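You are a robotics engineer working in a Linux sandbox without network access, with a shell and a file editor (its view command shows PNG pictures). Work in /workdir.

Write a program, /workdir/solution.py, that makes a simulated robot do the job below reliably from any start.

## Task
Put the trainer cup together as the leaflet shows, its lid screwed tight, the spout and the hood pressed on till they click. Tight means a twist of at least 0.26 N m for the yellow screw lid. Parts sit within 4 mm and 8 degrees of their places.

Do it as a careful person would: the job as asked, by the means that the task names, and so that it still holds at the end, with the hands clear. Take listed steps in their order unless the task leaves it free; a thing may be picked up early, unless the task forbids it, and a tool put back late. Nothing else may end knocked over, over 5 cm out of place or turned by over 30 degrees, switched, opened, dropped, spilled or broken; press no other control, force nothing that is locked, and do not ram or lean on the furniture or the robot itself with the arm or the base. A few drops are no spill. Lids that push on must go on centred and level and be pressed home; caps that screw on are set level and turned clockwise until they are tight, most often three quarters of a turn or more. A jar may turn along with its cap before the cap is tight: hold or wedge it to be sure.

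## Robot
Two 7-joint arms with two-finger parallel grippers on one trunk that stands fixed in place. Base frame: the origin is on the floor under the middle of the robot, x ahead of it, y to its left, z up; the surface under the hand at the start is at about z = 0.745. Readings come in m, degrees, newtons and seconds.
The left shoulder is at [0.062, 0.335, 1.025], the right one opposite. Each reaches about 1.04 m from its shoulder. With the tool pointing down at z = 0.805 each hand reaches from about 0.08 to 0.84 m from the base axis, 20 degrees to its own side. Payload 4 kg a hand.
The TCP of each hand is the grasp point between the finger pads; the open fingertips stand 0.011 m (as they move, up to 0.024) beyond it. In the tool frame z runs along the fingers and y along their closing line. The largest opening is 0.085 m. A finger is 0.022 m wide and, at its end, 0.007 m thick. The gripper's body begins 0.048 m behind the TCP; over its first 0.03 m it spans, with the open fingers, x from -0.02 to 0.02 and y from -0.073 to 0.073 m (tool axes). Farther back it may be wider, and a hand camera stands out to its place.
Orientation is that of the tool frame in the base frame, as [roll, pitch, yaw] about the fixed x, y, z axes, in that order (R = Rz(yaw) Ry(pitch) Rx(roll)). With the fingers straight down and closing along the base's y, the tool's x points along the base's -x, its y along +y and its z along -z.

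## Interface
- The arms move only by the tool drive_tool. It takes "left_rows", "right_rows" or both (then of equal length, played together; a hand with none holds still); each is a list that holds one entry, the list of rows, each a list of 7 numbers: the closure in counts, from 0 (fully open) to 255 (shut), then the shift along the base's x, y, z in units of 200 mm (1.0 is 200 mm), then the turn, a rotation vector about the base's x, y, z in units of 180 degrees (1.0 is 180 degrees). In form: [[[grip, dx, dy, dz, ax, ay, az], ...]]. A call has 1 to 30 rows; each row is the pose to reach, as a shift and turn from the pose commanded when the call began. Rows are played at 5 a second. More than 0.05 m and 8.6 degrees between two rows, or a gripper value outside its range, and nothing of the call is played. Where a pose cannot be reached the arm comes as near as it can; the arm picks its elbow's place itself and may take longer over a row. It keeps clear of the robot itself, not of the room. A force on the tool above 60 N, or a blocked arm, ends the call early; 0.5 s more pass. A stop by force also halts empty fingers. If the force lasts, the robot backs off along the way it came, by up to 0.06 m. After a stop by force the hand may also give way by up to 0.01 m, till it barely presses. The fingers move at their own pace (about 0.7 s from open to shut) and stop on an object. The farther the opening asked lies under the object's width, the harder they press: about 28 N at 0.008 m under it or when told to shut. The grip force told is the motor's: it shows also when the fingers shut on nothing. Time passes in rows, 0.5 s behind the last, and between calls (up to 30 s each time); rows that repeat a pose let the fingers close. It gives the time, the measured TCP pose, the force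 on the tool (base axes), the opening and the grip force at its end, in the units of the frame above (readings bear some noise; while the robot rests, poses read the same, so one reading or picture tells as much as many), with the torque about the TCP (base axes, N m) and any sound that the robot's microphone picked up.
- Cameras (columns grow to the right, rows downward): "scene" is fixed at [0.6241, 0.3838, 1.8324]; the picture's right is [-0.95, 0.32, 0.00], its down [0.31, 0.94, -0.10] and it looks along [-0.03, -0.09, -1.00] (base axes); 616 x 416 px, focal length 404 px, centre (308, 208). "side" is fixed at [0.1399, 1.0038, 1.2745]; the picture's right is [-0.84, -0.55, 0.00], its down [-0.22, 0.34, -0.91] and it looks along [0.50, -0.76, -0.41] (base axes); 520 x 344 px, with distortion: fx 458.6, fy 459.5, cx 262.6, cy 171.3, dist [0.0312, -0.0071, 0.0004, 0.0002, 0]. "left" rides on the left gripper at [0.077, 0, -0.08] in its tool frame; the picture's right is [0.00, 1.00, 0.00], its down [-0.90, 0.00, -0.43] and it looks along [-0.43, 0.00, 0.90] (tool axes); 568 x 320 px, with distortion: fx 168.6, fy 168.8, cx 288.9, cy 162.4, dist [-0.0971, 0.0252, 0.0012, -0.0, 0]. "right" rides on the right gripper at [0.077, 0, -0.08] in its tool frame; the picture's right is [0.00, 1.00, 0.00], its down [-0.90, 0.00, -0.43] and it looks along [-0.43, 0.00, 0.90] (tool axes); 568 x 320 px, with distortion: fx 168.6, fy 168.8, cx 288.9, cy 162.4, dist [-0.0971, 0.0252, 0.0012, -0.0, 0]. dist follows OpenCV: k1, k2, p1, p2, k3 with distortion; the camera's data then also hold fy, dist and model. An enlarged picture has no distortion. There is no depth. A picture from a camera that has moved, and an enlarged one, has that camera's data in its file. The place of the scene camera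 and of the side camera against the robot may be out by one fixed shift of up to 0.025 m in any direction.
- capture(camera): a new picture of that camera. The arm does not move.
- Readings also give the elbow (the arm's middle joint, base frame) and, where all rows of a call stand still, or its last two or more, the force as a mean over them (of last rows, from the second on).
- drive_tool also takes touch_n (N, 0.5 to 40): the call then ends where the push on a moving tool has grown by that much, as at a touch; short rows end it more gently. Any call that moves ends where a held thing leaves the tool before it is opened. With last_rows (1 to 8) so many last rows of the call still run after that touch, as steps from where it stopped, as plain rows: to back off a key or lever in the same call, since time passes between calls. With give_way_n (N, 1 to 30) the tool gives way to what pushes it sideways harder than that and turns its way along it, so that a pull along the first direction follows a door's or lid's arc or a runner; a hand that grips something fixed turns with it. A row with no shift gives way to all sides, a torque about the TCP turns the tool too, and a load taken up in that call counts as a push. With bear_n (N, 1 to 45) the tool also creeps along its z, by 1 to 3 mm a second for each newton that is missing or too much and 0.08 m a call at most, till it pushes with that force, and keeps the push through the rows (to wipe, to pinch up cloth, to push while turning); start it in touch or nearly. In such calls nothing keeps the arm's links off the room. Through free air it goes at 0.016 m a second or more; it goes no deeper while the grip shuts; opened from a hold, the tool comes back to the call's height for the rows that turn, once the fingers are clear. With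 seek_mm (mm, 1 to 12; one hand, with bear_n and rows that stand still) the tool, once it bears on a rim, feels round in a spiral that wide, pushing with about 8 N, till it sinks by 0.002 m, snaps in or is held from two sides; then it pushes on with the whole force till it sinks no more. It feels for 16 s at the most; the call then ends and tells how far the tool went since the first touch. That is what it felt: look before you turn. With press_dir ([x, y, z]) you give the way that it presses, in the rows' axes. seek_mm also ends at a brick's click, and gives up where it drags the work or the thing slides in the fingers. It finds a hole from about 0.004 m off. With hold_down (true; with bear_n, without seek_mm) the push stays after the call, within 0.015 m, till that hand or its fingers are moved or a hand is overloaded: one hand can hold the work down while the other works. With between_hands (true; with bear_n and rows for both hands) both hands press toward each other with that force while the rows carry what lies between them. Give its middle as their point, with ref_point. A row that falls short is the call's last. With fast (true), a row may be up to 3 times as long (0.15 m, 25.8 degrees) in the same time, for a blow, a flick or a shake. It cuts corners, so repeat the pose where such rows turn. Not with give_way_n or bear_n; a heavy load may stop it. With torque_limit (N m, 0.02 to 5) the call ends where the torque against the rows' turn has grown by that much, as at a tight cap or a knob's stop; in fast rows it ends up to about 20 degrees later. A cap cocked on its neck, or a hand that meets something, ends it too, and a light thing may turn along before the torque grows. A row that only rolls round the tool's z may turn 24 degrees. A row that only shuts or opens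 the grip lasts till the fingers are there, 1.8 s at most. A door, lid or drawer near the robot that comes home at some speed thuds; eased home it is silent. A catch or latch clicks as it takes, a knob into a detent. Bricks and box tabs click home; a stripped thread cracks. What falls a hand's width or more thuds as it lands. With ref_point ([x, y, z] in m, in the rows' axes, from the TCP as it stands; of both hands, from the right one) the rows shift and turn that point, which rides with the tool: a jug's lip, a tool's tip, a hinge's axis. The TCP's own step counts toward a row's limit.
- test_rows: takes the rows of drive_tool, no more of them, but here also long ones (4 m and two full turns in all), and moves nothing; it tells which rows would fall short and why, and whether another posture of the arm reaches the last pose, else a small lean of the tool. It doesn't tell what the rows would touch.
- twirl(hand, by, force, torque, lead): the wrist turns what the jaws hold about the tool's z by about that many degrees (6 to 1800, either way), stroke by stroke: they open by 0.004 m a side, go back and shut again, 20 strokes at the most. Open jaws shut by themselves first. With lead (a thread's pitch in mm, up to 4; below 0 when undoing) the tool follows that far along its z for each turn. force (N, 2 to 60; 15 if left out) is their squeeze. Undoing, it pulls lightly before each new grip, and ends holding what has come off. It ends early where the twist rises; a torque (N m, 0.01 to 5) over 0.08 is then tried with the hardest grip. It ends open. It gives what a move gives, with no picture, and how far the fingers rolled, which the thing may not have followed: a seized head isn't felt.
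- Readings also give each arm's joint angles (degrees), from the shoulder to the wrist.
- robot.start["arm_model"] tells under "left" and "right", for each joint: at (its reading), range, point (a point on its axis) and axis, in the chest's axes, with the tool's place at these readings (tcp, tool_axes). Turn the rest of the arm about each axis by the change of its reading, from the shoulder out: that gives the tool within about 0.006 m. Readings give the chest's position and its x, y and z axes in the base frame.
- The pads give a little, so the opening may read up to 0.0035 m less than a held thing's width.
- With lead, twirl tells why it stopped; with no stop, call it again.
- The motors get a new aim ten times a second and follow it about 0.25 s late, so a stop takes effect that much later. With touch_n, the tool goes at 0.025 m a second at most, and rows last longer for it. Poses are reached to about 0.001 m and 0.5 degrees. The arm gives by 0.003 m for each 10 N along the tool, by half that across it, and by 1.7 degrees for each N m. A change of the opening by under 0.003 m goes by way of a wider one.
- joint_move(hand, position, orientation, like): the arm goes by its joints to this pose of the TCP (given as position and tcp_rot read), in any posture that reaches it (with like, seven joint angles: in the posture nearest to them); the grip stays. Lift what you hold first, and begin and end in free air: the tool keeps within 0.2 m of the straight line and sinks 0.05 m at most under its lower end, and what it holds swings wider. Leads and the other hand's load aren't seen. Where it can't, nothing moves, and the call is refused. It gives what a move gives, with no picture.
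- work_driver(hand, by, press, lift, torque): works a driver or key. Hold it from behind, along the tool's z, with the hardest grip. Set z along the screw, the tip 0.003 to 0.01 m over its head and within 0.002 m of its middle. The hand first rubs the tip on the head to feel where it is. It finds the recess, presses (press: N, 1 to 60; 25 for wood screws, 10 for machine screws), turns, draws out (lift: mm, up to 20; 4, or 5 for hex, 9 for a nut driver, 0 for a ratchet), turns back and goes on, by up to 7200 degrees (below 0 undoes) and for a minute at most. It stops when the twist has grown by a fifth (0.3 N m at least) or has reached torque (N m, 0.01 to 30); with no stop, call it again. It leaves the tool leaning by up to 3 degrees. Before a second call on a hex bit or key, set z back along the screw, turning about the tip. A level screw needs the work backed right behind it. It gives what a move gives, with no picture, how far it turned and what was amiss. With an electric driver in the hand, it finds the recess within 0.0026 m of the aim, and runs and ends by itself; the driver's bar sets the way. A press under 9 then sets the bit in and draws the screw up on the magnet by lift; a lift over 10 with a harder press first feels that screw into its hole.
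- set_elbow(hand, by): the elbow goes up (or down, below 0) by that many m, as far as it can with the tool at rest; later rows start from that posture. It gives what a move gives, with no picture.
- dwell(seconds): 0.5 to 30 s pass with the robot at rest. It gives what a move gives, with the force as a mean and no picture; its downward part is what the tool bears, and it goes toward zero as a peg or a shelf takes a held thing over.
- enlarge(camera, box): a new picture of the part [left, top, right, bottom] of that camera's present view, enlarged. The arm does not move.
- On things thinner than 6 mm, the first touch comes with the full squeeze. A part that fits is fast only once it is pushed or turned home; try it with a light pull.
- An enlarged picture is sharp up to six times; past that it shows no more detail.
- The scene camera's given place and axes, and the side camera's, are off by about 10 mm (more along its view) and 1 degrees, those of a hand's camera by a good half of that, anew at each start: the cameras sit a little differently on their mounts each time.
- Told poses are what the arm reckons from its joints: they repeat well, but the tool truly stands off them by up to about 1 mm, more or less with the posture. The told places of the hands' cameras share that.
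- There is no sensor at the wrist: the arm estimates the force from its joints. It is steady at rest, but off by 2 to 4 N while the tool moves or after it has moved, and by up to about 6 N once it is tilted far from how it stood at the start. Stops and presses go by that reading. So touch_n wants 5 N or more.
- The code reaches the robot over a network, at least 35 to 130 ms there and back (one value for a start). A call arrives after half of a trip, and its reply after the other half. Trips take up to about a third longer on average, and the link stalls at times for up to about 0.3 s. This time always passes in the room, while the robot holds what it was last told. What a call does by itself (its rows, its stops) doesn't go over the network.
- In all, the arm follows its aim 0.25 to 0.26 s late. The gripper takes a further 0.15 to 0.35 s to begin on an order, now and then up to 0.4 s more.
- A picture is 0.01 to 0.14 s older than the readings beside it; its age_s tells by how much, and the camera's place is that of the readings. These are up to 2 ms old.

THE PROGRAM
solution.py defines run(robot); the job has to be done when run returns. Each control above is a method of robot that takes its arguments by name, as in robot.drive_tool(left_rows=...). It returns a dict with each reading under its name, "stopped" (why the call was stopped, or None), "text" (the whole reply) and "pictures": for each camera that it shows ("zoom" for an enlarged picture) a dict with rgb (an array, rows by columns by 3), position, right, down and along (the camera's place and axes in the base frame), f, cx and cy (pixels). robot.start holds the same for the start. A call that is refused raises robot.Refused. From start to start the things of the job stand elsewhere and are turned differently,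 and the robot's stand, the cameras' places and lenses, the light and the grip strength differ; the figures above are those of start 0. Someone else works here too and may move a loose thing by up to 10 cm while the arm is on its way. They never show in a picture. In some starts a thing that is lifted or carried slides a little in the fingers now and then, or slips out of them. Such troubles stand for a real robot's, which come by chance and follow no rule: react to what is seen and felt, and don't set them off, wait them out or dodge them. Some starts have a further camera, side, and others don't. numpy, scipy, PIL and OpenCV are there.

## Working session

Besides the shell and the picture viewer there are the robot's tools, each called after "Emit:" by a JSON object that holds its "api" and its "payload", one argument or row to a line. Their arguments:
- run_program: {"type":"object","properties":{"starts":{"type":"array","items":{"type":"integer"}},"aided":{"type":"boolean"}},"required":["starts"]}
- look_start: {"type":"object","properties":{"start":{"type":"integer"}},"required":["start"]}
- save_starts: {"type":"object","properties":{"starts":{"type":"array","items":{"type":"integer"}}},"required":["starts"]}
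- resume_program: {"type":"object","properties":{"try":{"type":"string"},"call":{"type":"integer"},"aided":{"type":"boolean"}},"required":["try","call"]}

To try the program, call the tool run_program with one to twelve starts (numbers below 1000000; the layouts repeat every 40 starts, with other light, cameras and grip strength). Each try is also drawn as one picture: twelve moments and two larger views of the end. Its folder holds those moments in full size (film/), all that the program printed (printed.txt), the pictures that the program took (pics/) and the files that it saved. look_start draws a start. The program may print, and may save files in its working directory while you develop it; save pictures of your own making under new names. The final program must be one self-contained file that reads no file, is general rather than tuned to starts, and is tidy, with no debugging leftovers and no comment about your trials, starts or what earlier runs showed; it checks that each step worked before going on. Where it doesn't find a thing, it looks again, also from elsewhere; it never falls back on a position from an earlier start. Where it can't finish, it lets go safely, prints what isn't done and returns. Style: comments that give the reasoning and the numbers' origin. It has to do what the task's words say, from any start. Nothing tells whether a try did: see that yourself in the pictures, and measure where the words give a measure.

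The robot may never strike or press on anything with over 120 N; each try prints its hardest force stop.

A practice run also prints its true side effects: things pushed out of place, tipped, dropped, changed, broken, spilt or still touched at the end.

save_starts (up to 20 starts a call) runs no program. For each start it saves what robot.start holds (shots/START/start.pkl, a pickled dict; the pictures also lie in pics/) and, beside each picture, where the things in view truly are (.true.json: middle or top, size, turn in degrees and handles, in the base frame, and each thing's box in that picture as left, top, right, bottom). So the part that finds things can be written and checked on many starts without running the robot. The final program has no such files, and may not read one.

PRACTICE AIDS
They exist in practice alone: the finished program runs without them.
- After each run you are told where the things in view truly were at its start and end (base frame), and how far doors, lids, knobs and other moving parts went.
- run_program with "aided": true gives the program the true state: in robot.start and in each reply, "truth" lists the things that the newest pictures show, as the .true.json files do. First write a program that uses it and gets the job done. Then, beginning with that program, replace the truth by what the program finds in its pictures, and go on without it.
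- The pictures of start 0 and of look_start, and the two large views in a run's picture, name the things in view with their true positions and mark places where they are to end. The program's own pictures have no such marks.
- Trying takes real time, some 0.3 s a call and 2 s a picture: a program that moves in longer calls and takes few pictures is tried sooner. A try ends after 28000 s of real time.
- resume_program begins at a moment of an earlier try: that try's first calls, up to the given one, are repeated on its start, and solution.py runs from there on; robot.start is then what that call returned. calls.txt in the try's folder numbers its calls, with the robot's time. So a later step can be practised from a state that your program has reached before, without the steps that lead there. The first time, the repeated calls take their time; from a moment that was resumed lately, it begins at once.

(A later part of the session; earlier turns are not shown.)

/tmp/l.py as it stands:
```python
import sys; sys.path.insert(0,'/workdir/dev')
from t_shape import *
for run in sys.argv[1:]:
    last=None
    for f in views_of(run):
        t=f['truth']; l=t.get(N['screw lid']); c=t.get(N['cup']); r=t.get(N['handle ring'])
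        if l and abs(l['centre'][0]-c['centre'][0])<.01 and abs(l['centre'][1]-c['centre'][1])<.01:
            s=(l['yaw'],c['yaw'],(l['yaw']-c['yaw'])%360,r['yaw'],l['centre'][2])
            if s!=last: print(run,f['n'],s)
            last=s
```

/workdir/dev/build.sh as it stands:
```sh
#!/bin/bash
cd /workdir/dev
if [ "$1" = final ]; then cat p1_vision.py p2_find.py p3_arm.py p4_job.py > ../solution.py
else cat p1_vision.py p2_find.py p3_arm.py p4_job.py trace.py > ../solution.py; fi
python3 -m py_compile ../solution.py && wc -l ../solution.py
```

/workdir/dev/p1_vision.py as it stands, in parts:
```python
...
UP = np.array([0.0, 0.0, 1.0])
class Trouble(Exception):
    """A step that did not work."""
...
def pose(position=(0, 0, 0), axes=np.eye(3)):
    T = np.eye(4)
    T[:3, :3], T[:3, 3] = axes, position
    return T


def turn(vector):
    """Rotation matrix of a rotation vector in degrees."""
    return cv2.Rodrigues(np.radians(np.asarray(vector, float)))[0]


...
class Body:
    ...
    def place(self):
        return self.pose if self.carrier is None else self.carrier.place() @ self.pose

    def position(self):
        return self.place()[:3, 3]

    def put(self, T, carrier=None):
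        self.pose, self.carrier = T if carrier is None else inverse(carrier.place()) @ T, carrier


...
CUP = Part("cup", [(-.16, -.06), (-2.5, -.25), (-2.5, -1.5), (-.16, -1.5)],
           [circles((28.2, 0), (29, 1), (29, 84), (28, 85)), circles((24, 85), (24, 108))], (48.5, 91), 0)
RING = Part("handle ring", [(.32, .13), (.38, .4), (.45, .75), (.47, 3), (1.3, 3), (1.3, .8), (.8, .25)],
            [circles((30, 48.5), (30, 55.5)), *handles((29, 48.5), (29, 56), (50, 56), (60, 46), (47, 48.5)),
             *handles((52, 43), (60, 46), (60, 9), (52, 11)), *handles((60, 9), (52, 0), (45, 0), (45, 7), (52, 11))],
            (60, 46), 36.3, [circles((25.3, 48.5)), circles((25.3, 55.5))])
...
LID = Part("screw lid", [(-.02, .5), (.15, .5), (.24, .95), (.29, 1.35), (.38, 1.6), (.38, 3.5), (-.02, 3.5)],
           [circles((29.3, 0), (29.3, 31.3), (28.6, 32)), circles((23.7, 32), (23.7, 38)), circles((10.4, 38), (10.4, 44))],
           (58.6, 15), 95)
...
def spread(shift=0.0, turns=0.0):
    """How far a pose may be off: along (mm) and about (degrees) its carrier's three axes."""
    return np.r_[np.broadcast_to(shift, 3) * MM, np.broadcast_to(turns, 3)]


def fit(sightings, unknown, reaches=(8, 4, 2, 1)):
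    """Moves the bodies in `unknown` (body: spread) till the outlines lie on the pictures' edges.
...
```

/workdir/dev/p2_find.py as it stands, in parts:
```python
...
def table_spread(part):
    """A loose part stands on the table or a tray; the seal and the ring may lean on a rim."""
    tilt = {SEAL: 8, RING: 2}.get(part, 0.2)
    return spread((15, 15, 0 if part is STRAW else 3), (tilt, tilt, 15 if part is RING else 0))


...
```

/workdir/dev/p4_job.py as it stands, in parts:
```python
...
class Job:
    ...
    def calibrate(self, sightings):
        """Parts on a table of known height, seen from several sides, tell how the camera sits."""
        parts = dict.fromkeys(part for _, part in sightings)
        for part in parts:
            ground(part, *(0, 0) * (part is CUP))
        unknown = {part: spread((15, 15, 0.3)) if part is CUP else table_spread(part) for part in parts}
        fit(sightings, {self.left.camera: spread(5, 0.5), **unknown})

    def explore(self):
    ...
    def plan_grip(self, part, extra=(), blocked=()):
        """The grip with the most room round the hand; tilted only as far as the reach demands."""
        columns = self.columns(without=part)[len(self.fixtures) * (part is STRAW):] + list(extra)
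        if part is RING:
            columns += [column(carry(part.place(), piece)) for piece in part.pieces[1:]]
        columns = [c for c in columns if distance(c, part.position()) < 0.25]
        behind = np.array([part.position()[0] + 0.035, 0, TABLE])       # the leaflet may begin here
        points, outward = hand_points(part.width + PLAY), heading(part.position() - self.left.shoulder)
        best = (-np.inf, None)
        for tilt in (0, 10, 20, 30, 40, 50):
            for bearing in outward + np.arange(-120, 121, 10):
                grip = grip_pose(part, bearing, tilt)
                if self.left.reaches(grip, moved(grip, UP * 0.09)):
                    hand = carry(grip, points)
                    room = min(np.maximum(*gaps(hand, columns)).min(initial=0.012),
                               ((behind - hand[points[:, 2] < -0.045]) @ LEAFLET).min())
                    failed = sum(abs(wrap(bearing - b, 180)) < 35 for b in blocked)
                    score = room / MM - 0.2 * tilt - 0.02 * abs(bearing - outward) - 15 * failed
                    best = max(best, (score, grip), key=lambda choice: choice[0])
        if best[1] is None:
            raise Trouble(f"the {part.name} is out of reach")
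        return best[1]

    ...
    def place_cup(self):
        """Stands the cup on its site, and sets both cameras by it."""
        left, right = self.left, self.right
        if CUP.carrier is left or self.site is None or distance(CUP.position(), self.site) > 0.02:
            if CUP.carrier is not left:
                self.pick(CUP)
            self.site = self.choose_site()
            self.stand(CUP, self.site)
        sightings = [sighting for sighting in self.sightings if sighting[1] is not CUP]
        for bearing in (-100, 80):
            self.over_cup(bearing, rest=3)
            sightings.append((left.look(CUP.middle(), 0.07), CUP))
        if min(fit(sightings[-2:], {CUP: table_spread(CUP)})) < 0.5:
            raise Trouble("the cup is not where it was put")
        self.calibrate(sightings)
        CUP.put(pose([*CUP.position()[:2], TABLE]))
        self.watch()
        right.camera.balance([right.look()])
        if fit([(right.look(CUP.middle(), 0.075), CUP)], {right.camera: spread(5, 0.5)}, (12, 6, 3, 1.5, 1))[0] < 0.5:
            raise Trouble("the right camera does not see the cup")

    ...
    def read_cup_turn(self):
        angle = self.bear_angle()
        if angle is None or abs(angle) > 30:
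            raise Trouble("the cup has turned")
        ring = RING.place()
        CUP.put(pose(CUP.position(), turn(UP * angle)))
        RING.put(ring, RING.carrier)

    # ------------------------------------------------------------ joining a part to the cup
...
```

Emit:
{"api": "run_program", "payload": {
  "starts": [81,82,83,84,85,86],
  "aided": true
}}

```text
start 81: the program ran to its end; ended at 141 s after 71 calls; force stops 0; side effects: none; picture: runs/023_start81/film.png
truly, at the start (base frame, m): blue trainer cup middle [0.5, 0.177, 0.799], turned 129.0 degrees; orange handle ring middle [0.449, 0.526, 0.775], turned 132.0 degrees; green fruit basket middle [0.431, 0.314, 0.777], turned -128.0 degrees; white inner straw middle [0.579, 0.424, 0.813], turned 77.0 degrees; pink seal ring middle [0.43, 0.0, 0.753], turned 15.0 degrees; yellow screw lid middle [0.553, -0.116, 0.767], turned 50.0 degrees; teal spout middle [0.417, 0.15, 0.763], turned 75.0 degrees; purple hood middle [0.606, -0.03, 0.772], turned 90.0 degrees; cream tray middle [0.545, 0.478, 0.764], turned -103.0 degrees; white tray middle [0.561, 0.015, 0.751], turned -90.0 degrees
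truly, at the end (base frame, m): blue trainer cup middle [0.277, 0.21, 0.799], turned 148.0 degrees; orange handle ring middle [0.449, 0.526, 0.775], turned 132.0 degrees; green fruit basket middle [0.431, 0.314, 0.777], turned -128.0 degrees; white inner straw middle [0.579, 0.424, 0.813], turned 77.0 degrees; pink seal ring middle [0.43, 0.0, 0.753], turned 15.0 degrees; yellow screw lid middle [0.553, -0.116, 0.767], turned 50.0 degrees; teal spout middle [0.417, 0.15, 0.763], turned 75.0 degrees; purple hood middle [0.606, -0.03, 0.772], turned 90.0 degrees; white tray middle [0.561, 0.015, 0.751], turned -90.0 degrees; cream tray middle [0.545, 0.478, 0.764], turned -103.0 degrees
standing the cup: the cup is not where it was put
standing the cup: the cup is not where it was put
standing the cup: the cup is not where it was put
standing the cup: the cup is not where it was put
Not done: standing the cup, turning the cup, the handle ring, the fruit basket, the straw, the seal ring, the screw lid, tightening the lid, the spout, the hood
real 190 cpu 9

start 82: the program ran to its end; ended at 138 s after 71 calls; force stops 0; side effects: none; picture: runs/023_start82/film.png
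truly, at the start (base frame, m): blue trainer cup middle [0.562, 0.276, 0.799], turned -11.0 degrees; orange handle ring middle [0.504, 0.573, 0.775], turned 115.0 degrees; green fruit basket middle [0.714, 0.681, 0.777], turned 154.0 degrees; white inner straw middle [0.656, 0.5, 0.813], turned 90.0 degrees; pink seal ring middle [0.67, 0.331, 0.751], turned -55.0 degrees; yellow screw lid middle [0.519, 0.375, 0.767], turned -75.0 degrees; teal spout middle [0.606, -0.02, 0.763], turned -133.0 degrees; purple hood middle [0.552, 0.054, 0.772], turned 65.0 degrees; cream tray middle [0.611, 0.545, 0.764], turned -90.0 degrees; white tray middle [0.611, 0.115, 0.751], turned -90.0 degrees
truly, at the end (base frame, m): blue trainer cup middle [0.287, 0.212, 0.799], turned -5.0 degrees; orange handle ring middle [0.504, 0.573, 0.775], turned 115.0 degrees; green fruit basket middle [0.714, 0.681, 0.777], turned 154.0 degrees; white inner straw middle [0.656, 0.5, 0.813], turned 90.0 degrees; pink seal ring middle [0.67, 0.331, 0.751], turned -55.0 degrees; yellow screw lid middle [0.519, 0.375, 0.767], turned -75.0 degrees; teal spout middle [0.606, -0.02, 0.763], turned -133.0 degrees; purple hood middle [0.552, 0.054, 0.772], turned 65.0 degrees; white tray middle [0.611, 0.115, 0.751], turned -90.0 degrees
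standing the cup: the cup is not where it was put
standing the cup: the cup is not where it was put
standing the cup: the cup is not where it was put
standing the cup: the cup is not where it was put
Not done: standing the cup, turning the cup, the handle ring, the fruit basket, the straw, the seal ring, the screw lid, tightening the lid, the spout, the hood
real 181 cpu 9

start 83: the program ran to its end; ended at 154 s after 81 calls; force stops 0; side effects: none; picture: runs/023_start83/film.png
truly, at the start (base frame, m): blue trainer cup middle [0.512, 0.221, 0.799], turned -103.0 degrees; orange handle ring middle [0.463, 0.344, 0.773], turned 134.0 degrees; green fruit basket middle [0.554, 0.499, 0.78], turned 91.0 degrees; white inner straw middle [0.603, 0.401, 0.813], turned 102.0 degrees; pink seal ring middle [0.649, -0.113, 0.751], turned -162.0 degrees; yellow screw lid middle [0.546, -0.126, 0.767], turned 97.0 degrees; teal spout middle [0.415, 0.088, 0.763], turned 142.0 degrees; purple hood middle [0.626, 0.078, 0.772], turned -122.0 degrees; white tray middle [0.561, 0.015, 0.751], turned -78.0 degrees; cream tray middle [0.55, 0.436, 0.764], turned -78.0 degrees
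truly, at the end (base frame, m): blue trainer cup middle [0.296, 0.212, 0.799], turned -90.0 degrees; orange handle ring middle [0.463, 0.344, 0.773], turned 134.0 degrees; green fruit basket middle [0.554, 0.499, 0.78], turned 91.0 degrees; white inner straw middle [0.603, 0.401, 0.813], turned 102.0 degrees; pink seal ring middle [0.649, -0.113, 0.751], turned -162.0 degrees; yellow screw lid middle [0.546, -0.126, 0.767], turned 97.0 degrees; teal spout middle [0.415, 0.088, 0.763], turned 142.0 degrees; purple hood middle [0.626, 0.078, 0.772], turned -122.0 degrees; cream tray middle [0.55, 0.436, 0.764], turned -78.0 degrees; white tray middle [0.561, 0.015, 0.751], turned -78.0 degrees
standing the cup: the cup is not where it was put
standing the cup: the cup is not where it was put
standing the cup: the cup is not where it was put
standing the cup: the cup is not where it was put
Not done: standing the cup, turning the cup, the handle ring, the fruit basket, the straw, the seal ring, the screw lid, tightening the lid, the spout, the hood
real 184 cpu 10

start 84: the program ran to its end; ended at 414 s after 238 calls; force stops 0; side effects: none; picture: runs/023_start84/film.png
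truly, at the start (base frame, m): blue trainer cup middle [0.653, 0.221, 0.799], turned -85.0 degrees; orange handle ring middle [0.59, 0.349, 0.773], turned 115.0 degrees; green fruit basket middle [0.596, 0.545, 0.78], turned -116.0 degrees; white inner straw middle [0.741, 0.446, 0.813], turned 100.0 degrees; pink seal ring middle [0.694, 0.301, 0.751], turned -46.0 degrees; yellow screw lid middle [0.686, -0.078, 0.767], turned -28.0 degrees; teal spout middle [0.783, 0.146, 0.767], turned 171.0 degrees; purple hood middle [0.567, 0.169, 0.768], turned 141.0 degrees
truly, at the end (base frame, m): blue trainer cup middle [0.412, 0.208, 0.799], turned -10.0 degrees; orange handle ring middle [0.412, 0.207, 0.809], turned 168.0 degrees; green fruit basket middle [0.412, 0.209, 0.83], turned -149.0 degrees; white inner straw middle [0.412, 0.21, 0.817], turned 81.0 degrees; pink seal ring middle [0.412, 0.209, 0.862], turned -53.0 degrees; yellow screw lid middle [0.412, 0.208, 0.862], turned 167.0 degrees; teal spout middle [0.412, 0.208, 0.89], turned -174.0 degrees; purple hood middle [0.412, 0.208, 0.895], turned 159.0 degrees; cream tray middle [0.69, 0.483, 0.764], turned -80.0 degrees
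standing the cup: the cup is not where it was put
The trainer cup is together.
real 840 cpu 22

start 85: the program ran to its end; ended at 144 s after 71 calls; force stops 0; side effects: none; picture: runs/023_start85/film.png
truly, at the start (base frame, m): blue trainer cup middle [0.563, 0.352, 0.799], turned -139.0 degrees; orange handle ring middle [0.438, 0.329, 0.773], turned -23.0 degrees; green fruit basket middle [0.597, 0.697, 0.78], turned 118.0 degrees; white inner straw middle [0.563, 0.583, 0.813], turned 84.0 degrees; pink seal ring middle [0.415, 0.215, 0.751], turned 131.0 degrees; yellow screw lid middle [0.591, 0.024, 0.767], turned 56.0 degrees; teal spout middle [0.552, 0.224, 0.767], turned 71.0 degrees; purple hood middle [0.705, 0.107, 0.768], turned 69.0 degrees; cream tray middle [0.523, 0.633, 0.764], turned -96.0 degrees; white tray middle [0.561, 0.165, 0.751], turned -90.0 degrees; trainer cup leaflet middle [0.797, 0.372, 0.878], turned -91.0 degrees
truly, at the end (base frame, m): blue trainer cup middle [0.282, 0.15, 0.799], turned -141.0 degrees; orange handle ring middle [0.438, 0.329, 0.773], turned -23.0 degrees; green fruit basket middle [0.597, 0.697, 0.78], turned 118.0 degrees; white inner straw middle [0.563, 0.583, 0.813], turned 84.0 degrees; pink seal ring middle [0.415, 0.215, 0.751], turned 131.0 degrees; yellow screw lid middle [0.591, 0.024, 0.767], turned 56.0 degrees; teal spout middle [0.552, 0.224, 0.767], turned 71.0 degrees; purple hood middle [0.705, 0.107, 0.768], turned 69.0 degrees; white tray middle [0.561, 0.165, 0.751], turned -90.0 degrees
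standing the cup: the cup is not where it was put
standing the cup: the cup is not where it was put
standing the cup: the cup is not where it was put
standing the cup: the cup is not where it was put
Not done: standing the cup, turning the cup, the handle ring, the fruit basket, the straw, the seal ring, the screw lid, tightening the lid, the spout, the hood
real 189 cpu 9

start 86: the program ran to its end; ended at 502 s after 243 calls; force stops 0; side effects: none; picture: runs/023_start86/film.png
truly, at the start (base frame, m): blue trainer cup middle [0.667, 0.35, 0.799], turned 70.0 degrees; orange handle ring middle [0.566, 0.545, 0.777], turned 107.0 degrees; green fruit basket middle [0.749, 0.682, 0.777], turned 72.0 degrees; white inner straw middle [0.685, 0.493, 0.813], turned 90.0 degrees; pink seal ring middle [0.747, 0.301, 0.751], turned 90.0 degrees; yellow screw lid middle [0.55, 0.359, 0.767], turned -6.0 degrees; teal spout middle [0.636, -0.024, 0.763], turned -104.0 degrees; purple hood middle [0.513, 0.157, 0.768], turned -104.0 degrees; white tray middle [0.661, 0.115, 0.751], turned -90.0 degrees; cream tray middle [0.64, 0.538, 0.764], turned -90.0 degrees
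truly, at the end (base frame, m): blue trainer cup middle [0.369, 0.224, 0.799], turned -11.0 degrees; orange handle ring middle [0.369, 0.224, 0.809], turned -9.0 degrees; green fruit basket middle [0.369, 0.225, 0.83], turned 34.0 degrees; white inner straw middle [0.369, 0.224, 0.817], turned 64.0 degrees; pink seal ring middle [0.37, 0.225, 0.862], turned 82.0 degrees; yellow screw lid middle [0.369, 0.224, 0.862], turned 146.0 degrees; teal spout middle [0.636, -0.024, 0.763], turned -104.0 degrees; purple hood middle [0.513, 0.157, 0.768], turned -104.0 degrees; white tray middle [0.661, 0.115, 0.751], turned -90.0 degrees
tightening the lid: the lid is tight but not down on its seat
tightening the lid: the lid is tight but not down on its seat
tightening the lid: the lid is tight but not down on its seat
tightening the lid: the lid is tight but not down on its seat
Not done: tightening the lid, the spout, the hood
real 1147 cpu 18
```

```bash
cd /workdir && grep -n -B3 -A3 "! *place_cup" runs/023_start82/trace.txt | cut -c1-200 | head -12; grep -v "cam \[" runs/023_start86/trace.txt | cut -c1-260 | awk '/> screw/{p=1} p' | head -50;  python3 /tmp/l.py 023_start84 023_start86
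```

```text
57-  59.1 #31    . drive l 8  [287.9 210.4 898.1] o62.6 g0 F [-0.3  2.   3.7] q [  29    6    1  132    0   41 -107]  
58-  59.1 #32    FIT 5 cu0.86 cu0.18
59-  59.1 #32          cup [285.8 210.5 748.1] lean 0.2 err[-1.2 -1.3  3.1] tilt 0.2/0 yaw 6.5/-5.0 
60:  59.1 #32   !  place_cup Trouble('the cup is not where it was put')
61-  59.1 #32   > recover
62-  59.1 #32    > withdraw
63-  60.4 #33     . drive l 3  [287.6 210.5 917.6] o62.6 g0 F [0.  1.6 1.1] q [  29    4    1  130    0   46 -107]  
--
71-  81.5 #42    . drive l 8  [285.6 210.4 901.6] o62.6 g0 F [-0.5  0.3  2.8] q [  32    6    4  132    0   42 -107]  
72-  81.5 #43    FIT 6 cu0.84 cu0.14
73-  81.5 #43          cup [285.6 210.4 748. ] lean 0.3 err[-1.3 -1.3  3. ] tilt 0.3/0 yaw 6.5/-5.0 
74:  81.5 #43   !  place_cup Trouble('the cup is not where it was put')
 205.9 #147  > screw
 210.6 #148   . drive l 19  [366.9 223.8 936. ] o72.5 g0 F [0.7 1.  1.2] q [  35   10   18  118   -4   52 -150]  
 210.6 #150   FIT 37 li0.91 li0.99 cu0.89 cu0.00 ri0.59 ri0.72 ba0.00 ba0.00 ri0.00 ri0.00
 210.6 #150         screw lid [366.3 222.3 846.9] lean 0.6 err[ 0.3 -0.5  0.9] tilt 0.6/0 
 210.6 #150         cup [366.4 223.3 745. ] lean 0.0 err[0.4 0.3 0. ] tilt 0.0/0 yaw 0.3/0.0 
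 212.4 #151   . drive r 4  [367.  177.9 816.2] o68.5 g0 F [ 1.  -1.7 -1. ] q [ 14  72 -25 114  64 -60  14]  
 214.7 #152   . drive r 9 {'touch_n': 8} [366.1 217.  808.5] o68.5 g0 F [-0.2 -2.3 -0.6] q [ 18  74 -27 109  61 -57  13]  
 216.6 #153   . drive r 2  [366.1 216.8 808.6] o57.5 g36 F [-0.4 -1.7  0.4] q [ 18  74 -27 109  61 -57  13]  
 219.5 #154   . drive l 12 {'touch_n': 6} [366.  222.6 881.3] o72.5 g0 F [1.2 1.2 2.4] q [  33   16   17  123   -7   41 -146]  
 256.1 #155   . twirl l 0  [366.1 223.8 875. ] o72.5 g0 F [1.7 2.  1.4] q [  2  19 -20 123   8  40  17]  ['fingers rolled: 540.0', 'strokes: 4']
 268.4 #156   . twirl l 0  [366.2 223.8 875.5] o72.0 g0 F [1.  0.9 1.5] q [  0  19 -23 122   9  40  26] the twist at the wrist rose to the torque asked for ['fingers rolled: 2.0', 'strokes: 2']
 280.2 #157   . twirl l 0  [367.  223.9 876.3] o72.0 g0 F [1.5 1.1 1.8] q [ -1  19 -24 122  10  41  30] the twist at the wrist rose to the torque asked for ['fingers rolled: 1.0', 'strokes: 2']
 281.6 #158   . drive r 2  [366.1 217.1 808.7] o68.0 g0 F [ 0.5 -0.4 -0.9] q [ 18  74 -27 110  60 -58  14]  
 283.7 #159   . drive r 8  [369.2 118.4 826.5] o68.0 g0 F [ 1.4 -1.5 -0.5] q [  6  71 -23 120  70 -61  15]  
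 283.7 #159   > withdraw
 284.9 #160    . drive l 3  [366.4 224.4 896.7] o72.5 g0 F [0.3 2.1 0.8] q [ -2  16 -25 121   8  45  32]  
 286.2 #161    . drive l 4  [ 366.   224.6 1039.7] o72.0 g0 F [1.7 0.8 0.3] q [ -6   4 -26 104   1  72  40]  
 289.0 #162    . joint l 0  [ 479.8  399.6 1040.1] o72.0 g0 F [1.3 0.  1.2] q [-9 17  0 88  0 76  0]  
 289.0 #162   > sits screw lid
 292.1 #163    . drive l 13  [366.7 223.9 928.9] o72.0 g0 F [0.6 1.2 0.7] q [ 12  11  -8 118   2  51 -31]  
 292.1 #165    FIT 38 li0.82 li0.98 cu0.69 cu0.03 ri0.39 ri0.15 ba0.00 ba0.00 ri0.00 ri0.00
 292.1 #165          screw lid [367.  223.6 840.7] lean 0.5 err[0.9 0.7 0.7] tilt 0.5/0 
 292.1 #165          cup [367.3 220.1 745. ] lean 0.0 err[ 1.3 -2.9  0. ] tilt 0.0/0 yaw 0.3/-9.0 
 292.1 #165   < sits np.False_
 292.1 #165  !  screw Trouble('the lid is tight but not down on its seat')
 292.1 #165  > recover
 292.1 #165   > withdraw
 293.7 #166    . drive l 3  [366.3 224.2 948.8] o72.5 g0 F [ 1.4  0.6 -0.8] q [ 12  10  -8 116   2  55 -31]  
 294.8 #167    . drive l 3  [ 366.3  223.7 1040.3] o72.5 g0 F [0.  0.4 0.7] q [ 12   4  -8 104   0  72 -30]  
 297.1 #168    . joint l 0  [ 480.4  400.4 1040.3] o72.0 g0 F [ 0.7 -0.4  0.6] q [-7 17  3 88 -1 76  1]  
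 299.5 #169   . drive l 9  [ 442.3  249.7 1044.1] o72.0 g0 F [0.1 1.8 0.7] q [  8   7  -6 100   3  65 -15]  
 299.5 #171   locate cup False [367.3 220.1 745. ] lean 0 err[ 1.3 -2.9  0. ] tilt 0.0/0 yaw 0.3/-9.0
 299.5 #171  > screw
 304.0 #172   . drive l 19  [366.2 219.5 929.4] o72.0 g0 F [-0.5  1.3  0.3] q [  25   11    6  118   -2   51 -153]  
 304.0 #174   FIT 39 li0.92 li0.98 cu0.86 cu0.00 ri0.35 ri0.21 ba0.00 ba0.00 ri0.00 ri0.00
 304.0 #174         screw lid [366.2 222.8 841.2] lean 0.5 err[ 0.  -0.1  1.2] tilt 0.5/0 
 304.0 #174         cup [366.4 222.  745. ] lean 0.0 err[ 0.4 -1.   0. ] tilt 0.0/0 yaw 0.3/-9.0 
 305.6 #175   . drive r 3  [367.7 177.5 816.8] o68.0 g0 F [ 0.9 -0.7 -0.3] q [ 13  73 -26 114  64 -59  14]  
 308.0 #176   . drive r 9 {'touch_n': 8} [366.4 216.7 809.9] o68.0 g0 F [ 0.8 -1.3 -0.2] q [ 17  74 -28 110  60 -57  14]  
 309.8 #177   . drive r 2  [366.5 216.5 810.1] o56.8 g35 F [ 1.4 -1.9 -0.2] q [ 17  74 -28 110  60 -57  14]  
 312.8 #178   . drive l 12 {'touch_n': 6} [365.  222.7 875.8] o72.0 g0 F [0.6 2.6 2.3] q [  24   17    6  124   -3   40 -150]  
 318.2 #179   . twirl l 0  [367.  223.  875.8] o73.2 g0 F [1.  0.7 1.5] q [  20   17    2  123   -1   40 -133]  ['fingers rolled: 20.0', 'strokes: 1']
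 329.8 #180   . twirl l 0  [367.7 222.7 876.4] o72.5 g0 F [1.2 1.2 1.4] q [  20   17    2  123   -2   40 -130] the twist at the wrist rose to the torque asked for ['fingers rolled: 1.0', 'strokes: 2']
 341.9 #181   . twirl l 0  [367.7 222.7 876.8] o72.5 g0 F [0.6 1.2 0. ] q [  20   17    2  123   -2   40 -127] the twist at the wrist rose to the torque asked for ['fingers rolled: 1.0', 'strokes: 2']
 343.4 #182   . drive r 2  [366.4 217.1 810.1] o68.0 g0 F [ 0.  -1.8 -0.5] q [ 18  74 -28 110  60 -57  15]  
 345.4 #183   . drive r 7  [368.9 118.6 827.5] o68.0 g0 F [ 1.2 -0.4  0.1] q [  6  71 -24 120  70 -61  16]  
 345.4 #183   > withdraw
 346.5 #184    . drive l 3  [367.8 222.8 896.9] o72.5 g0 F [0.3 1.7 0.8] q [  20   15    2  121   -2   44 -128]  
 347.9 #185    . drive l 4  [ 367.   223.4 1039.7] o72.5 g0 F [0.9 1.6 1.9] q [  20    4    2  104   -1   72 -128]  
 355.1 #186    . joint l 0  [ 479.7  399.7 1039.9] o72.5 g0 F [0.8 0.4 1.1] q [-7 17  4 88 -1 76  1]  
023_start84 163 (5.0, 1.0, 4.0, 180.0, 0.922)
023_start84 166 (5.0, 1.0, 4.0, 180.0, 0.912)
023_start84 172 (5.0, 1.0, 4.0, 180.0, 0.868)
023_start84 190 (167.0, -11.0, 178.0, 168.0, 0.862)
023_start84 211 (167.0, -10.0, 177.0, 168.0, 0.862)
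023_start86 137 (-9.0, 0.0, 351.0, 1.0, 0.925)
023_start86 140 (-10.0, 0.0, 350.0, 1.0, 0.911)
023_start86 146 (-10.0, 0.0, 350.0, 1.0, 0.868)
023_start86 164 (153.0, -9.0, 162.0, -7.0, 0.862)
023_start86 188 (146.0, -11.0, 157.0, -9.0, 0.862)
```

```bash
cd /workdir && python3 -c "
import cv2,numpy as np
a=cv2.imread('runs/023_start82/fits/005.jpg'); b=cv2.imread('runs/023_start86/fits/038.jpg'); cv2.imwrite('/tmp/a.png',np.vstack([a,b]))" && cat > solution.py <<'EOF'
import numpy as np, time
np.set_printoptions(precision=2,suppress=True)
def run(robot):
    t0=time.time()
    def yaw(full=False):
        r2=robot.enlarge(camera='right',box=[100,0,468,250])
        T={t['name']:t for t in (r2.get('truth') or [])}
        if full: print(T['yellow screw lid'])
        c,l=T['blue trainer cup'],T['yellow screw lid']
        return 'cup %.0f %s lid-cup %.0f'%(c['yaw'],c['centre'][:2],540+(50-(l['yaw']-c['yaw'])+180)%360-180)
    def tw():
        R=[robot.dwell(seconds=.5) for _ in range(5)]
        a=np.array([(r['left_torque'][2],r['right_torque'][2]) for r in R])
        return 'T %s sd %s yaw %.1f g %.0f %.0f Fz %.0f'%(a.mean(0),a.std(0),R[-1]['left_tcp_rot'][2],R[-1]['left_gripper_force'],R[-1]['right_gripper_force'],R[-1]['left_ft_force'][2])
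    print(yaw(True))
    r=robot.twirl(hand='left',by=515,force=20,torque=.4,lead=4); print(r['stopped'],r['fingers rolled'],yaw())
    robot.drive_tool(left_rows=[[[255,0,0,0,0,0,0]]*2]); print('shut',tw(),yaw())
    for k in range(11):
        a=6 if k<2 else 3
        r=robot.drive_tool(left_rows=[[[255,0,0,-.004*a/360/.2,0,0,-a/180]]*2]); print(k,tw(),yaw(),[l for l in r['text'].split('\n') if l.startswith('heard')])
EOF
```

```text
(no output)
```

View /tmp/a.png

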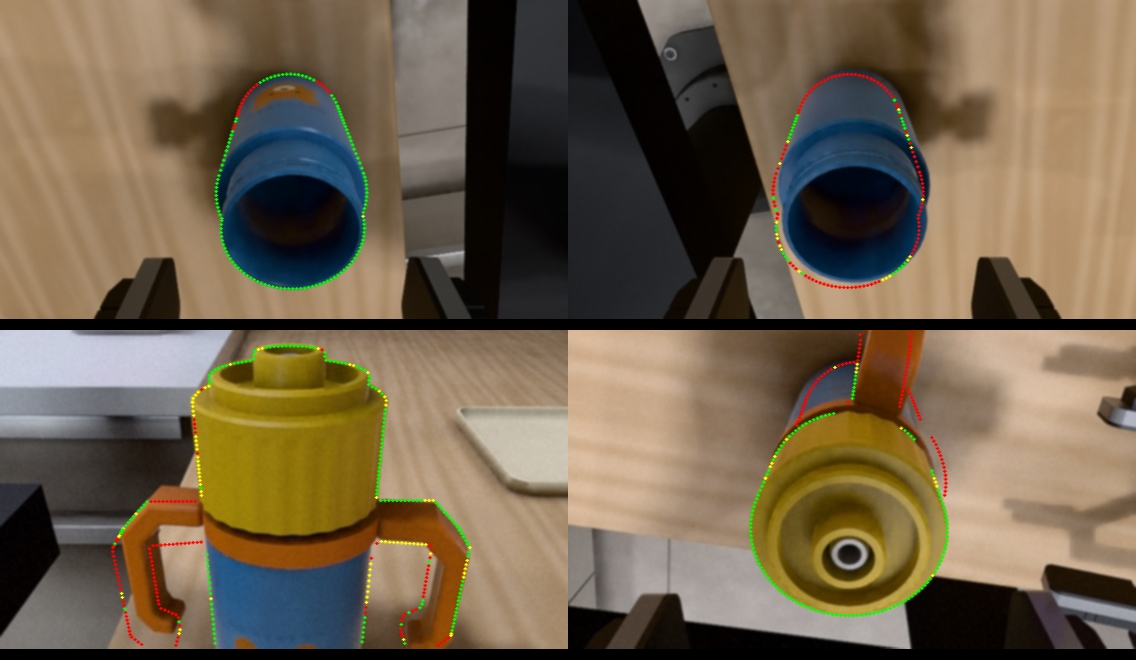

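Emit:
{"api": "resume_program", "payload": {
  "try": "021_start43",
  "call": 147,
  "aided": true
}}

```text
start 43: the program ran to its end; ended at 329 s after 87 calls; force stops 0; side effects: trainer is still touched; trainer lid is still touched; picture: runs/024_start43/film.png
truly, at the start (base frame, m): blue trainer cup middle [0.512, 0.22, 0.799], turned -103.0 degrees; orange handle ring middle [0.463, 0.343, 0.773], turned 134.0 degrees; green fruit basket middle [0.554, 0.499, 0.78], turned 91.0 degrees; white inner straw middle [0.603, 0.401, 0.813], turned 102.0 degrees; pink seal ring middle [0.649, -0.113, 0.751], turned -162.0 degrees; yellow screw lid middle [0.546, -0.126, 0.767], turned 97.0 degrees; teal spout middle [0.415, 0.088, 0.763], turned 142.0 degrees; purple hood middle [0.626, 0.078, 0.772], turned -122.0 degrees; cream tray middle [0.55, 0.436, 0.764], turned -78.0 degrees; white tray middle [0.561, 0.015, 0.751], turned -78.0 degrees; trainer cup leaflet middle [0.794, 0.23, 0.878], turned -90.0 degrees
truly, at the end (base frame, m): blue trainer cup middle [0.282, 0.211, 0.799], turned -87.0 degrees; orange handle ring middle [0.283, 0.21, 0.809], turned -179.0 degrees; white inner straw middle [0.283, 0.212, 0.818], turned 101.0 degrees; yellow screw lid middle [0.282, 0.211, 0.862], turned -48.0 degrees; teal spout middle [0.415, 0.088, 0.763], turned 142.0 degrees; purple hood middle [0.626, 0.078, 0.772], turned -122.0 degrees; white tray middle [0.561, 0.015, 0.751], turned -78.0 degrees; cream tray middle [0.55, 0.436, 0.764], turned -78.0 degrees
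{'name': 'yellow screw lid', 'centre': [0.282, 0.211, 0.868], 'size': [0.059, 0.059, 0.044], 'yaw': 142.0, 'tilt': 0, 'foot_top_z': [0.846, 0.89]}
cup -88 [0.282, 0.211] lid-cup 360
None 515.0 cup -87 [0.282, 0.211] lid-cup 515
shut T [ 0.04 -0.38] sd [0.09 0.09] yaw -20.0 g 43 43 Fz 0 cup -87 [0.282, 0.211] lid-cup 514
0 T [-0.06 -0.25] sd [0.12 0.05] yaw -25.8 g 42 43 Fz -2 cup -87 [0.282, 0.211] lid-cup 520 []
1 T [-0.01 -0.23] sd [0.08 0.05] yaw -32.0 g 43 43 Fz -2 cup -87 [0.282, 0.211] lid-cup 526 []
2 T [ 0.03 -0.33] sd [0.1  0.09] yaw -35.1 g 42 43 Fz 1 cup -87 [0.282, 0.211] lid-cup 529 []
3 T [-0.02 -0.12] sd [0.14 0.05] yaw -37.8 g 42 43 Fz 1 cup -87 [0.282, 0.211] lid-cup 532 []
4 T [ 0.   -0.27] sd [0.07 0.06] yaw -40.8 g 42 43 Fz -1 cup -86 [0.282, 0.211] lid-cup 536 []
5 T [-0.01 -0.21] sd [0.13 0.13] yaw -43.8 g 42 43 Fz -1 cup -86 [0.282, 0.211] lid-cup 539 []
6 T [-0.03 -0.31] sd [0.12 0.2 ] yaw -46.9 g 42 43 Fz 0 cup -86 [0.282, 0.211] lid-cup 542 []
7 T [ 0.06 -0.39] sd [0.28 0.27] yaw -50.1 g 42 43 Fz 0 cup -86 [0.282, 0.211] lid-cup 545 []
8 T [ 0.22 -0.69] sd [0.15 0.13] yaw -52.8 g 42 43 Fz -2 cup -86 [0.282, 0.211] lid-cup 548 []
9 T [ 0.19 -0.38] sd [0.1  0.15] yaw -55.7 g 42 43 Fz -1 cup -87 [0.282, 0.211] lid-cup 549 []
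10 T [ 0.42 -0.7 ] sd [0.24 0.22] yaw -58.5 g 42 44 Fz -2 cup -87 [0.282, 0.211] lid-cup 551 []
```

```bash
cd /workdir
python3 - <<'EOF'
p='/workdir/dev/p4_job.py'; s=open(p).read()
s=s.replace('''        fit(sightings, {self.left.camera: spread(5, 0.5), **unknown})
''','''        return fit(sightings, {self.left.camera: spread(5, 0.5), **unknown})
''')
s=s.replace('''        if min(fit(sightings[-2:], {CUP: table_spread(CUP)})) < 0.5:
            raise Trouble("the cup is not where it was put")
        self.calibrate(sightings)
''','''        if fit(sightings[-1:], {CUP: table_spread(CUP)})[0] < 0.5 or min(self.calibrate(sightings)[-2:]) < 0.5:
            raise Trouble("the cup is not where it was put")
''')
s=s.replace('''        if angle is None or abs(angle) > 30:
            raise Trouble("the cup has turned")
        ring = RING.place()
        CUP.put(pose(CUP.position(), turn(UP * angle)))
        RING.put(ring, RING.carrier)
''','''        if angle is None or abs(angle) > (45 if RING.carrier is CUP else 15):
            raise Trouble("the cup has turned")
        CUP.put(pose(CUP.position(), turn(UP * angle)))
''')
s=s.replace('''        if part is RING:
            self.read_cup_turn()
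        tilt =''','''        if part in (RING, LID):
            self.read_cup_turn()
        tilt =''')
open(p,'w').write(s)
EOF
for r in runs/02[013]_start*/; do echo $r $(grep -ho " o[45][0-9].[0-9] g[1-9][0-9]" $r/trace.txt | awk '{print $2}' | sort | uniq -c | sort -rn | head -1); done; dev/build.sh
```

```text
runs/020_start41/ 9 g26
runs/020_start42/ 3 g33
runs/020_start43/ 5 g35
runs/020_start44/
runs/021_start41/ 7 g27
runs/021_start42/ 16 g37
runs/021_start43/ 12 g43
runs/021_start44/ 20 g32
runs/021_start45/ 8 g35
runs/021_start46/ 10 g38
runs/023_start81/ 4 g25
runs/023_start82/ 5 g23
runs/023_start83/ 5 g31
runs/023_start84/ 24 g24
runs/023_start85/ 5 g25
runs/023_start86/ 14 g32
1331 ../solution.py
```

```bash
cd /workdir && grep -v "cam \[" runs/023_start84/trace.txt | cut -c1-220 | awk '/> screw/{p=1} p' | sed -n 6,16p; cat > dev/exp_lid.py <<'EOF'
import numpy as np, time
np.set_printoptions(precision=2,suppress=True)
class B:
    def __init__(s,robot,zero): s.r=robot; s.zero=zero
    def yaw(s):
        T={t['name']:t for t in (s.r.enlarge(camera='right',box=[100,0,468,250]).get('truth') or [])}
        c,l=T['blue trainer cup'],T['yellow screw lid']
        return 'cup %.0f %s lid-cup %.0f'%(c['yaw'],c['centre'][:2],360+(s.zero-(l['yaw']-c['yaw']))%360)
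    def tw(s,n=3):
        R=[s.r.dwell(seconds=.5) for _ in range(n)]
        a=np.array([(r['left_torque'][2],r['right_torque'][2]) for r in R])
        return 'T %s sd %s yaw %.1f z %.1f g %.0f %.0f Fz %.0f %.0f'%(a.mean(0),a.std(0),R[-1]['left_tcp_rot'][2],R[-1]['left_position'][2]*1000,R[-1]['left_gripper_force'],R[-1]['right_gripper_force'],R[-1]['left_ft_force'][2],R[-1]['right_ft_force'][2])
    def stroke(s,a,pace,**k):
        n=int(np.ceil(a/pace)); r=s.r.drive_tool(left_rows=[[[255,0,0,0,0,0,-a*(i+1)/n/180] for i in range(n)]],**k)
        print(a,pace,k,r['stopped'],s.tw(),s.yaw(),[l for l in r['text'].split('\n') if l.startswith('heard')])
EOF
cat dev/exp_lid.py > solution.py; cat >> solution.py <<'EOF'
def run(robot):
    b=B(robot,4)
    r=robot.twirl(hand='left',by=515,force=20,torque=.4,lead=4); print(r['stopped'],r['fingers rolled'],b.yaw())
    robot.drive_tool(left_rows=[[[255,0,0,0,0,0,0]]*2]); print('shut',b.tw(6),b.yaw())
    b.stroke(24,4); b.stroke(6,2); b.stroke(6,2); b.stroke(8,8)
    b.stroke(8,2,bear_n=8); b.stroke(8,2,bear_n=14); b.stroke(8,2,bear_n=20); b.stroke(8,2,bear_n=28)
    robot.drive_tool(left_rows=[[[40,0,0,0,0,0,0]]*2]); print('open',b.tw(6),b.yaw())
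EOF
```

```text
 268.1 #177   . drive r 4  [412.4 165.8 815. ] o68.4 g0 F [-0.1  1.6 -1.2] q [ 11  72 -24 109  68 -59   8]  
 270.5 #178   . drive r 9 {'touch_n': 8} [412.6 204.8 808.7] o68.4 g0 F [ 0.6  0.8 -0.9] q [ 15  74 -26 105  65 -57   8]  
 272.6 #179   . drive r 2  [412.2 205.1 808.8] o57.7 g26 F [ 0.7  0.7 -0.9] q [ 15  74 -26 105  65 -57   8]  
 275.6 #180   . drive l 12 {'touch_n': 6} [412.7 210.9 881.7] o72.8 g0 F [1.  0.  0.4] q [  41   23   30  116  -16   45 -136]  
 312.2 #181   . twirl l 0  [412.8 210.3 877.5] o72.8 g0 F [ 0.7 -0.3  0.3] q [  6  23 -15 115   7  43  20]  ['fingers rolled: 540.0', 'strokes: 4']
 324.4 #182   . twirl l 0  [412.6 210.5 877.2] o73.3 g0 F [0.2 0.6 0.7] q [  3  23 -19 115   9  43  34] the twist at the wrist rose to the torque asked for ['fingers rolled: 2.0', 'strokes: 2']
 336.8 #183   . twirl l 0  [412.5 210.5 877.4] o72.3 g0 F [-0.2 -0.1 -1. ] q [  1  23 -21 115  10  44  40] the twist at the wrist rose to the torque asked for ['fingers rolled: 7.0', 'strokes: 2']
 338.2 #184   . drive r 2  [412.3 204.7 808.8] o68.1 g0 F [ 0.8  1.3 -1.1] q [ 15  74 -26 105  66 -57   8]  
 340.4 #185   . drive r 8  [412.9 106.1 826. ] o68.1 g0 F [ 0.   2.7 -0.4] q [  4  70 -22 114  75 -61   8]  
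 340.4 #185   > withdraw
 341.6 #186    . drive l 3  [412.1 210.5 897.6] o72.3 g0 F [ 2.1  1.2 -0.8] q [  1  21 -22 113   9  47  41]  
```

Emit:
{"api": "resume_program", "payload": {
  "try": "023_start84",
  "call": 180,
  "aided": true
}}

```text
start 84: the program ran to its end; ended at 368 s after 58 calls; force stops 0; side effects: trainer is still touched; picture: runs/025_start84/film.png
truly, at the start (base frame, m): blue trainer cup middle [0.653, 0.221, 0.799], turned -85.0 degrees; orange handle ring middle [0.59, 0.349, 0.773], turned 115.0 degrees; green fruit basket middle [0.596, 0.545, 0.78], turned -116.0 degrees; white inner straw middle [0.741, 0.446, 0.813], turned 100.0 degrees; pink seal ring middle [0.694, 0.301, 0.751], turned -46.0 degrees; yellow screw lid middle [0.686, -0.078, 0.767], turned -28.0 degrees; teal spout middle [0.783, 0.146, 0.767], turned 171.0 degrees; purple hood middle [0.567, 0.169, 0.768], turned 141.0 degrees
truly, at the end (base frame, m): blue trainer cup middle [0.413, 0.208, 0.799], turned -10.0 degrees; orange handle ring middle [0.413, 0.207, 0.809], turned 168.0 degrees; green fruit basket middle [0.414, 0.209, 0.83], turned -149.0 degrees; white inner straw middle [0.413, 0.21, 0.817], turned 81.0 degrees; pink seal ring middle [0.413, 0.209, 0.862], turned -55.0 degrees; yellow screw lid middle [0.413, 0.208, 0.862], turned 165.0 degrees; teal spout middle [0.783, 0.146, 0.767], turned 171.0 degrees; purple hood middle [0.567, 0.169, 0.768], turned 141.0 degrees; white tray middle [0.711, 0.065, 0.751], turned -90.0 degrees; cream tray middle [0.69, 0.483, 0.764], turned -80.0 degrees
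None 515.0 cup 1 [0.413, 0.209] lid-cup 513
shut T [-0.11  0.  ] sd [0.03 0.07] yaw -19.9 z 877.8 g 25 25 Fz -0 -0 cup 2 [0.413, 0.209] lid-cup 513
24 4 {} None T [0.   0.16] sd [0.13 0.06] yaw -44.0 z 877.6 g 25 26 Fz -1 0 cup 2 [0.413, 0.209] lid-cup 537 []
6 2 {} None T [-0.02  0.13] sd [0.12 0.12] yaw -49.8 z 877.5 g 25 25 Fz 1 -1 cup 2 [0.413, 0.209] lid-cup 541 []
6 2 {} None T [ 0.23 -0.06] sd [0.08 0.06] yaw -55.5 z 877.5 g 24 26 Fz 0 -0 cup 1 [0.413, 0.209] lid-cup 545 []
8 8 {} None T [ 0.37 -0.2 ] sd [0.09 0.08] yaw -63.3 z 877.8 g 24 26 Fz -0 1 cup -4 [0.413, 0.207] lid-cup 548 []
8 2 {'bear_n': 8} None T [ 0.23 -0.34] sd [0.1  0.08] yaw -71.3 z 877.0 g 25 24 Fz 9 -0 cup -10 [0.413, 0.208] lid-cup 549 []
8 2 {'bear_n': 14} None T [ 0.32 -0.35] sd [0.03 0.08] yaw -79.4 z 874.1 g 26 24 Fz 8 -0 cup -11 [0.413, 0.208] lid-cup 549 []
8 2 {'bear_n': 20} None T [ 0.24 -0.01] sd [0.13 0.15] yaw -88.1 z 867.6 g 25 24 Fz 13 -0 cup -10 [0.413, 0.208] lid-cup 549 []
8 2 {'bear_n': 28} None T [ 0.24 -0.03] sd [0.07 0.04] yaw -95.7 z 856.6 g 23 24 Fz 17 -1 cup -11 [0.413, 0.208] lid-cup 549 []
open T [-0.04  0.3 ] sd [0.03 0.03] yaw -95.5 z 856.6 g 0 24 Fz -0 -1 cup -10 [0.413, 0.208] lid-cup 549
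```

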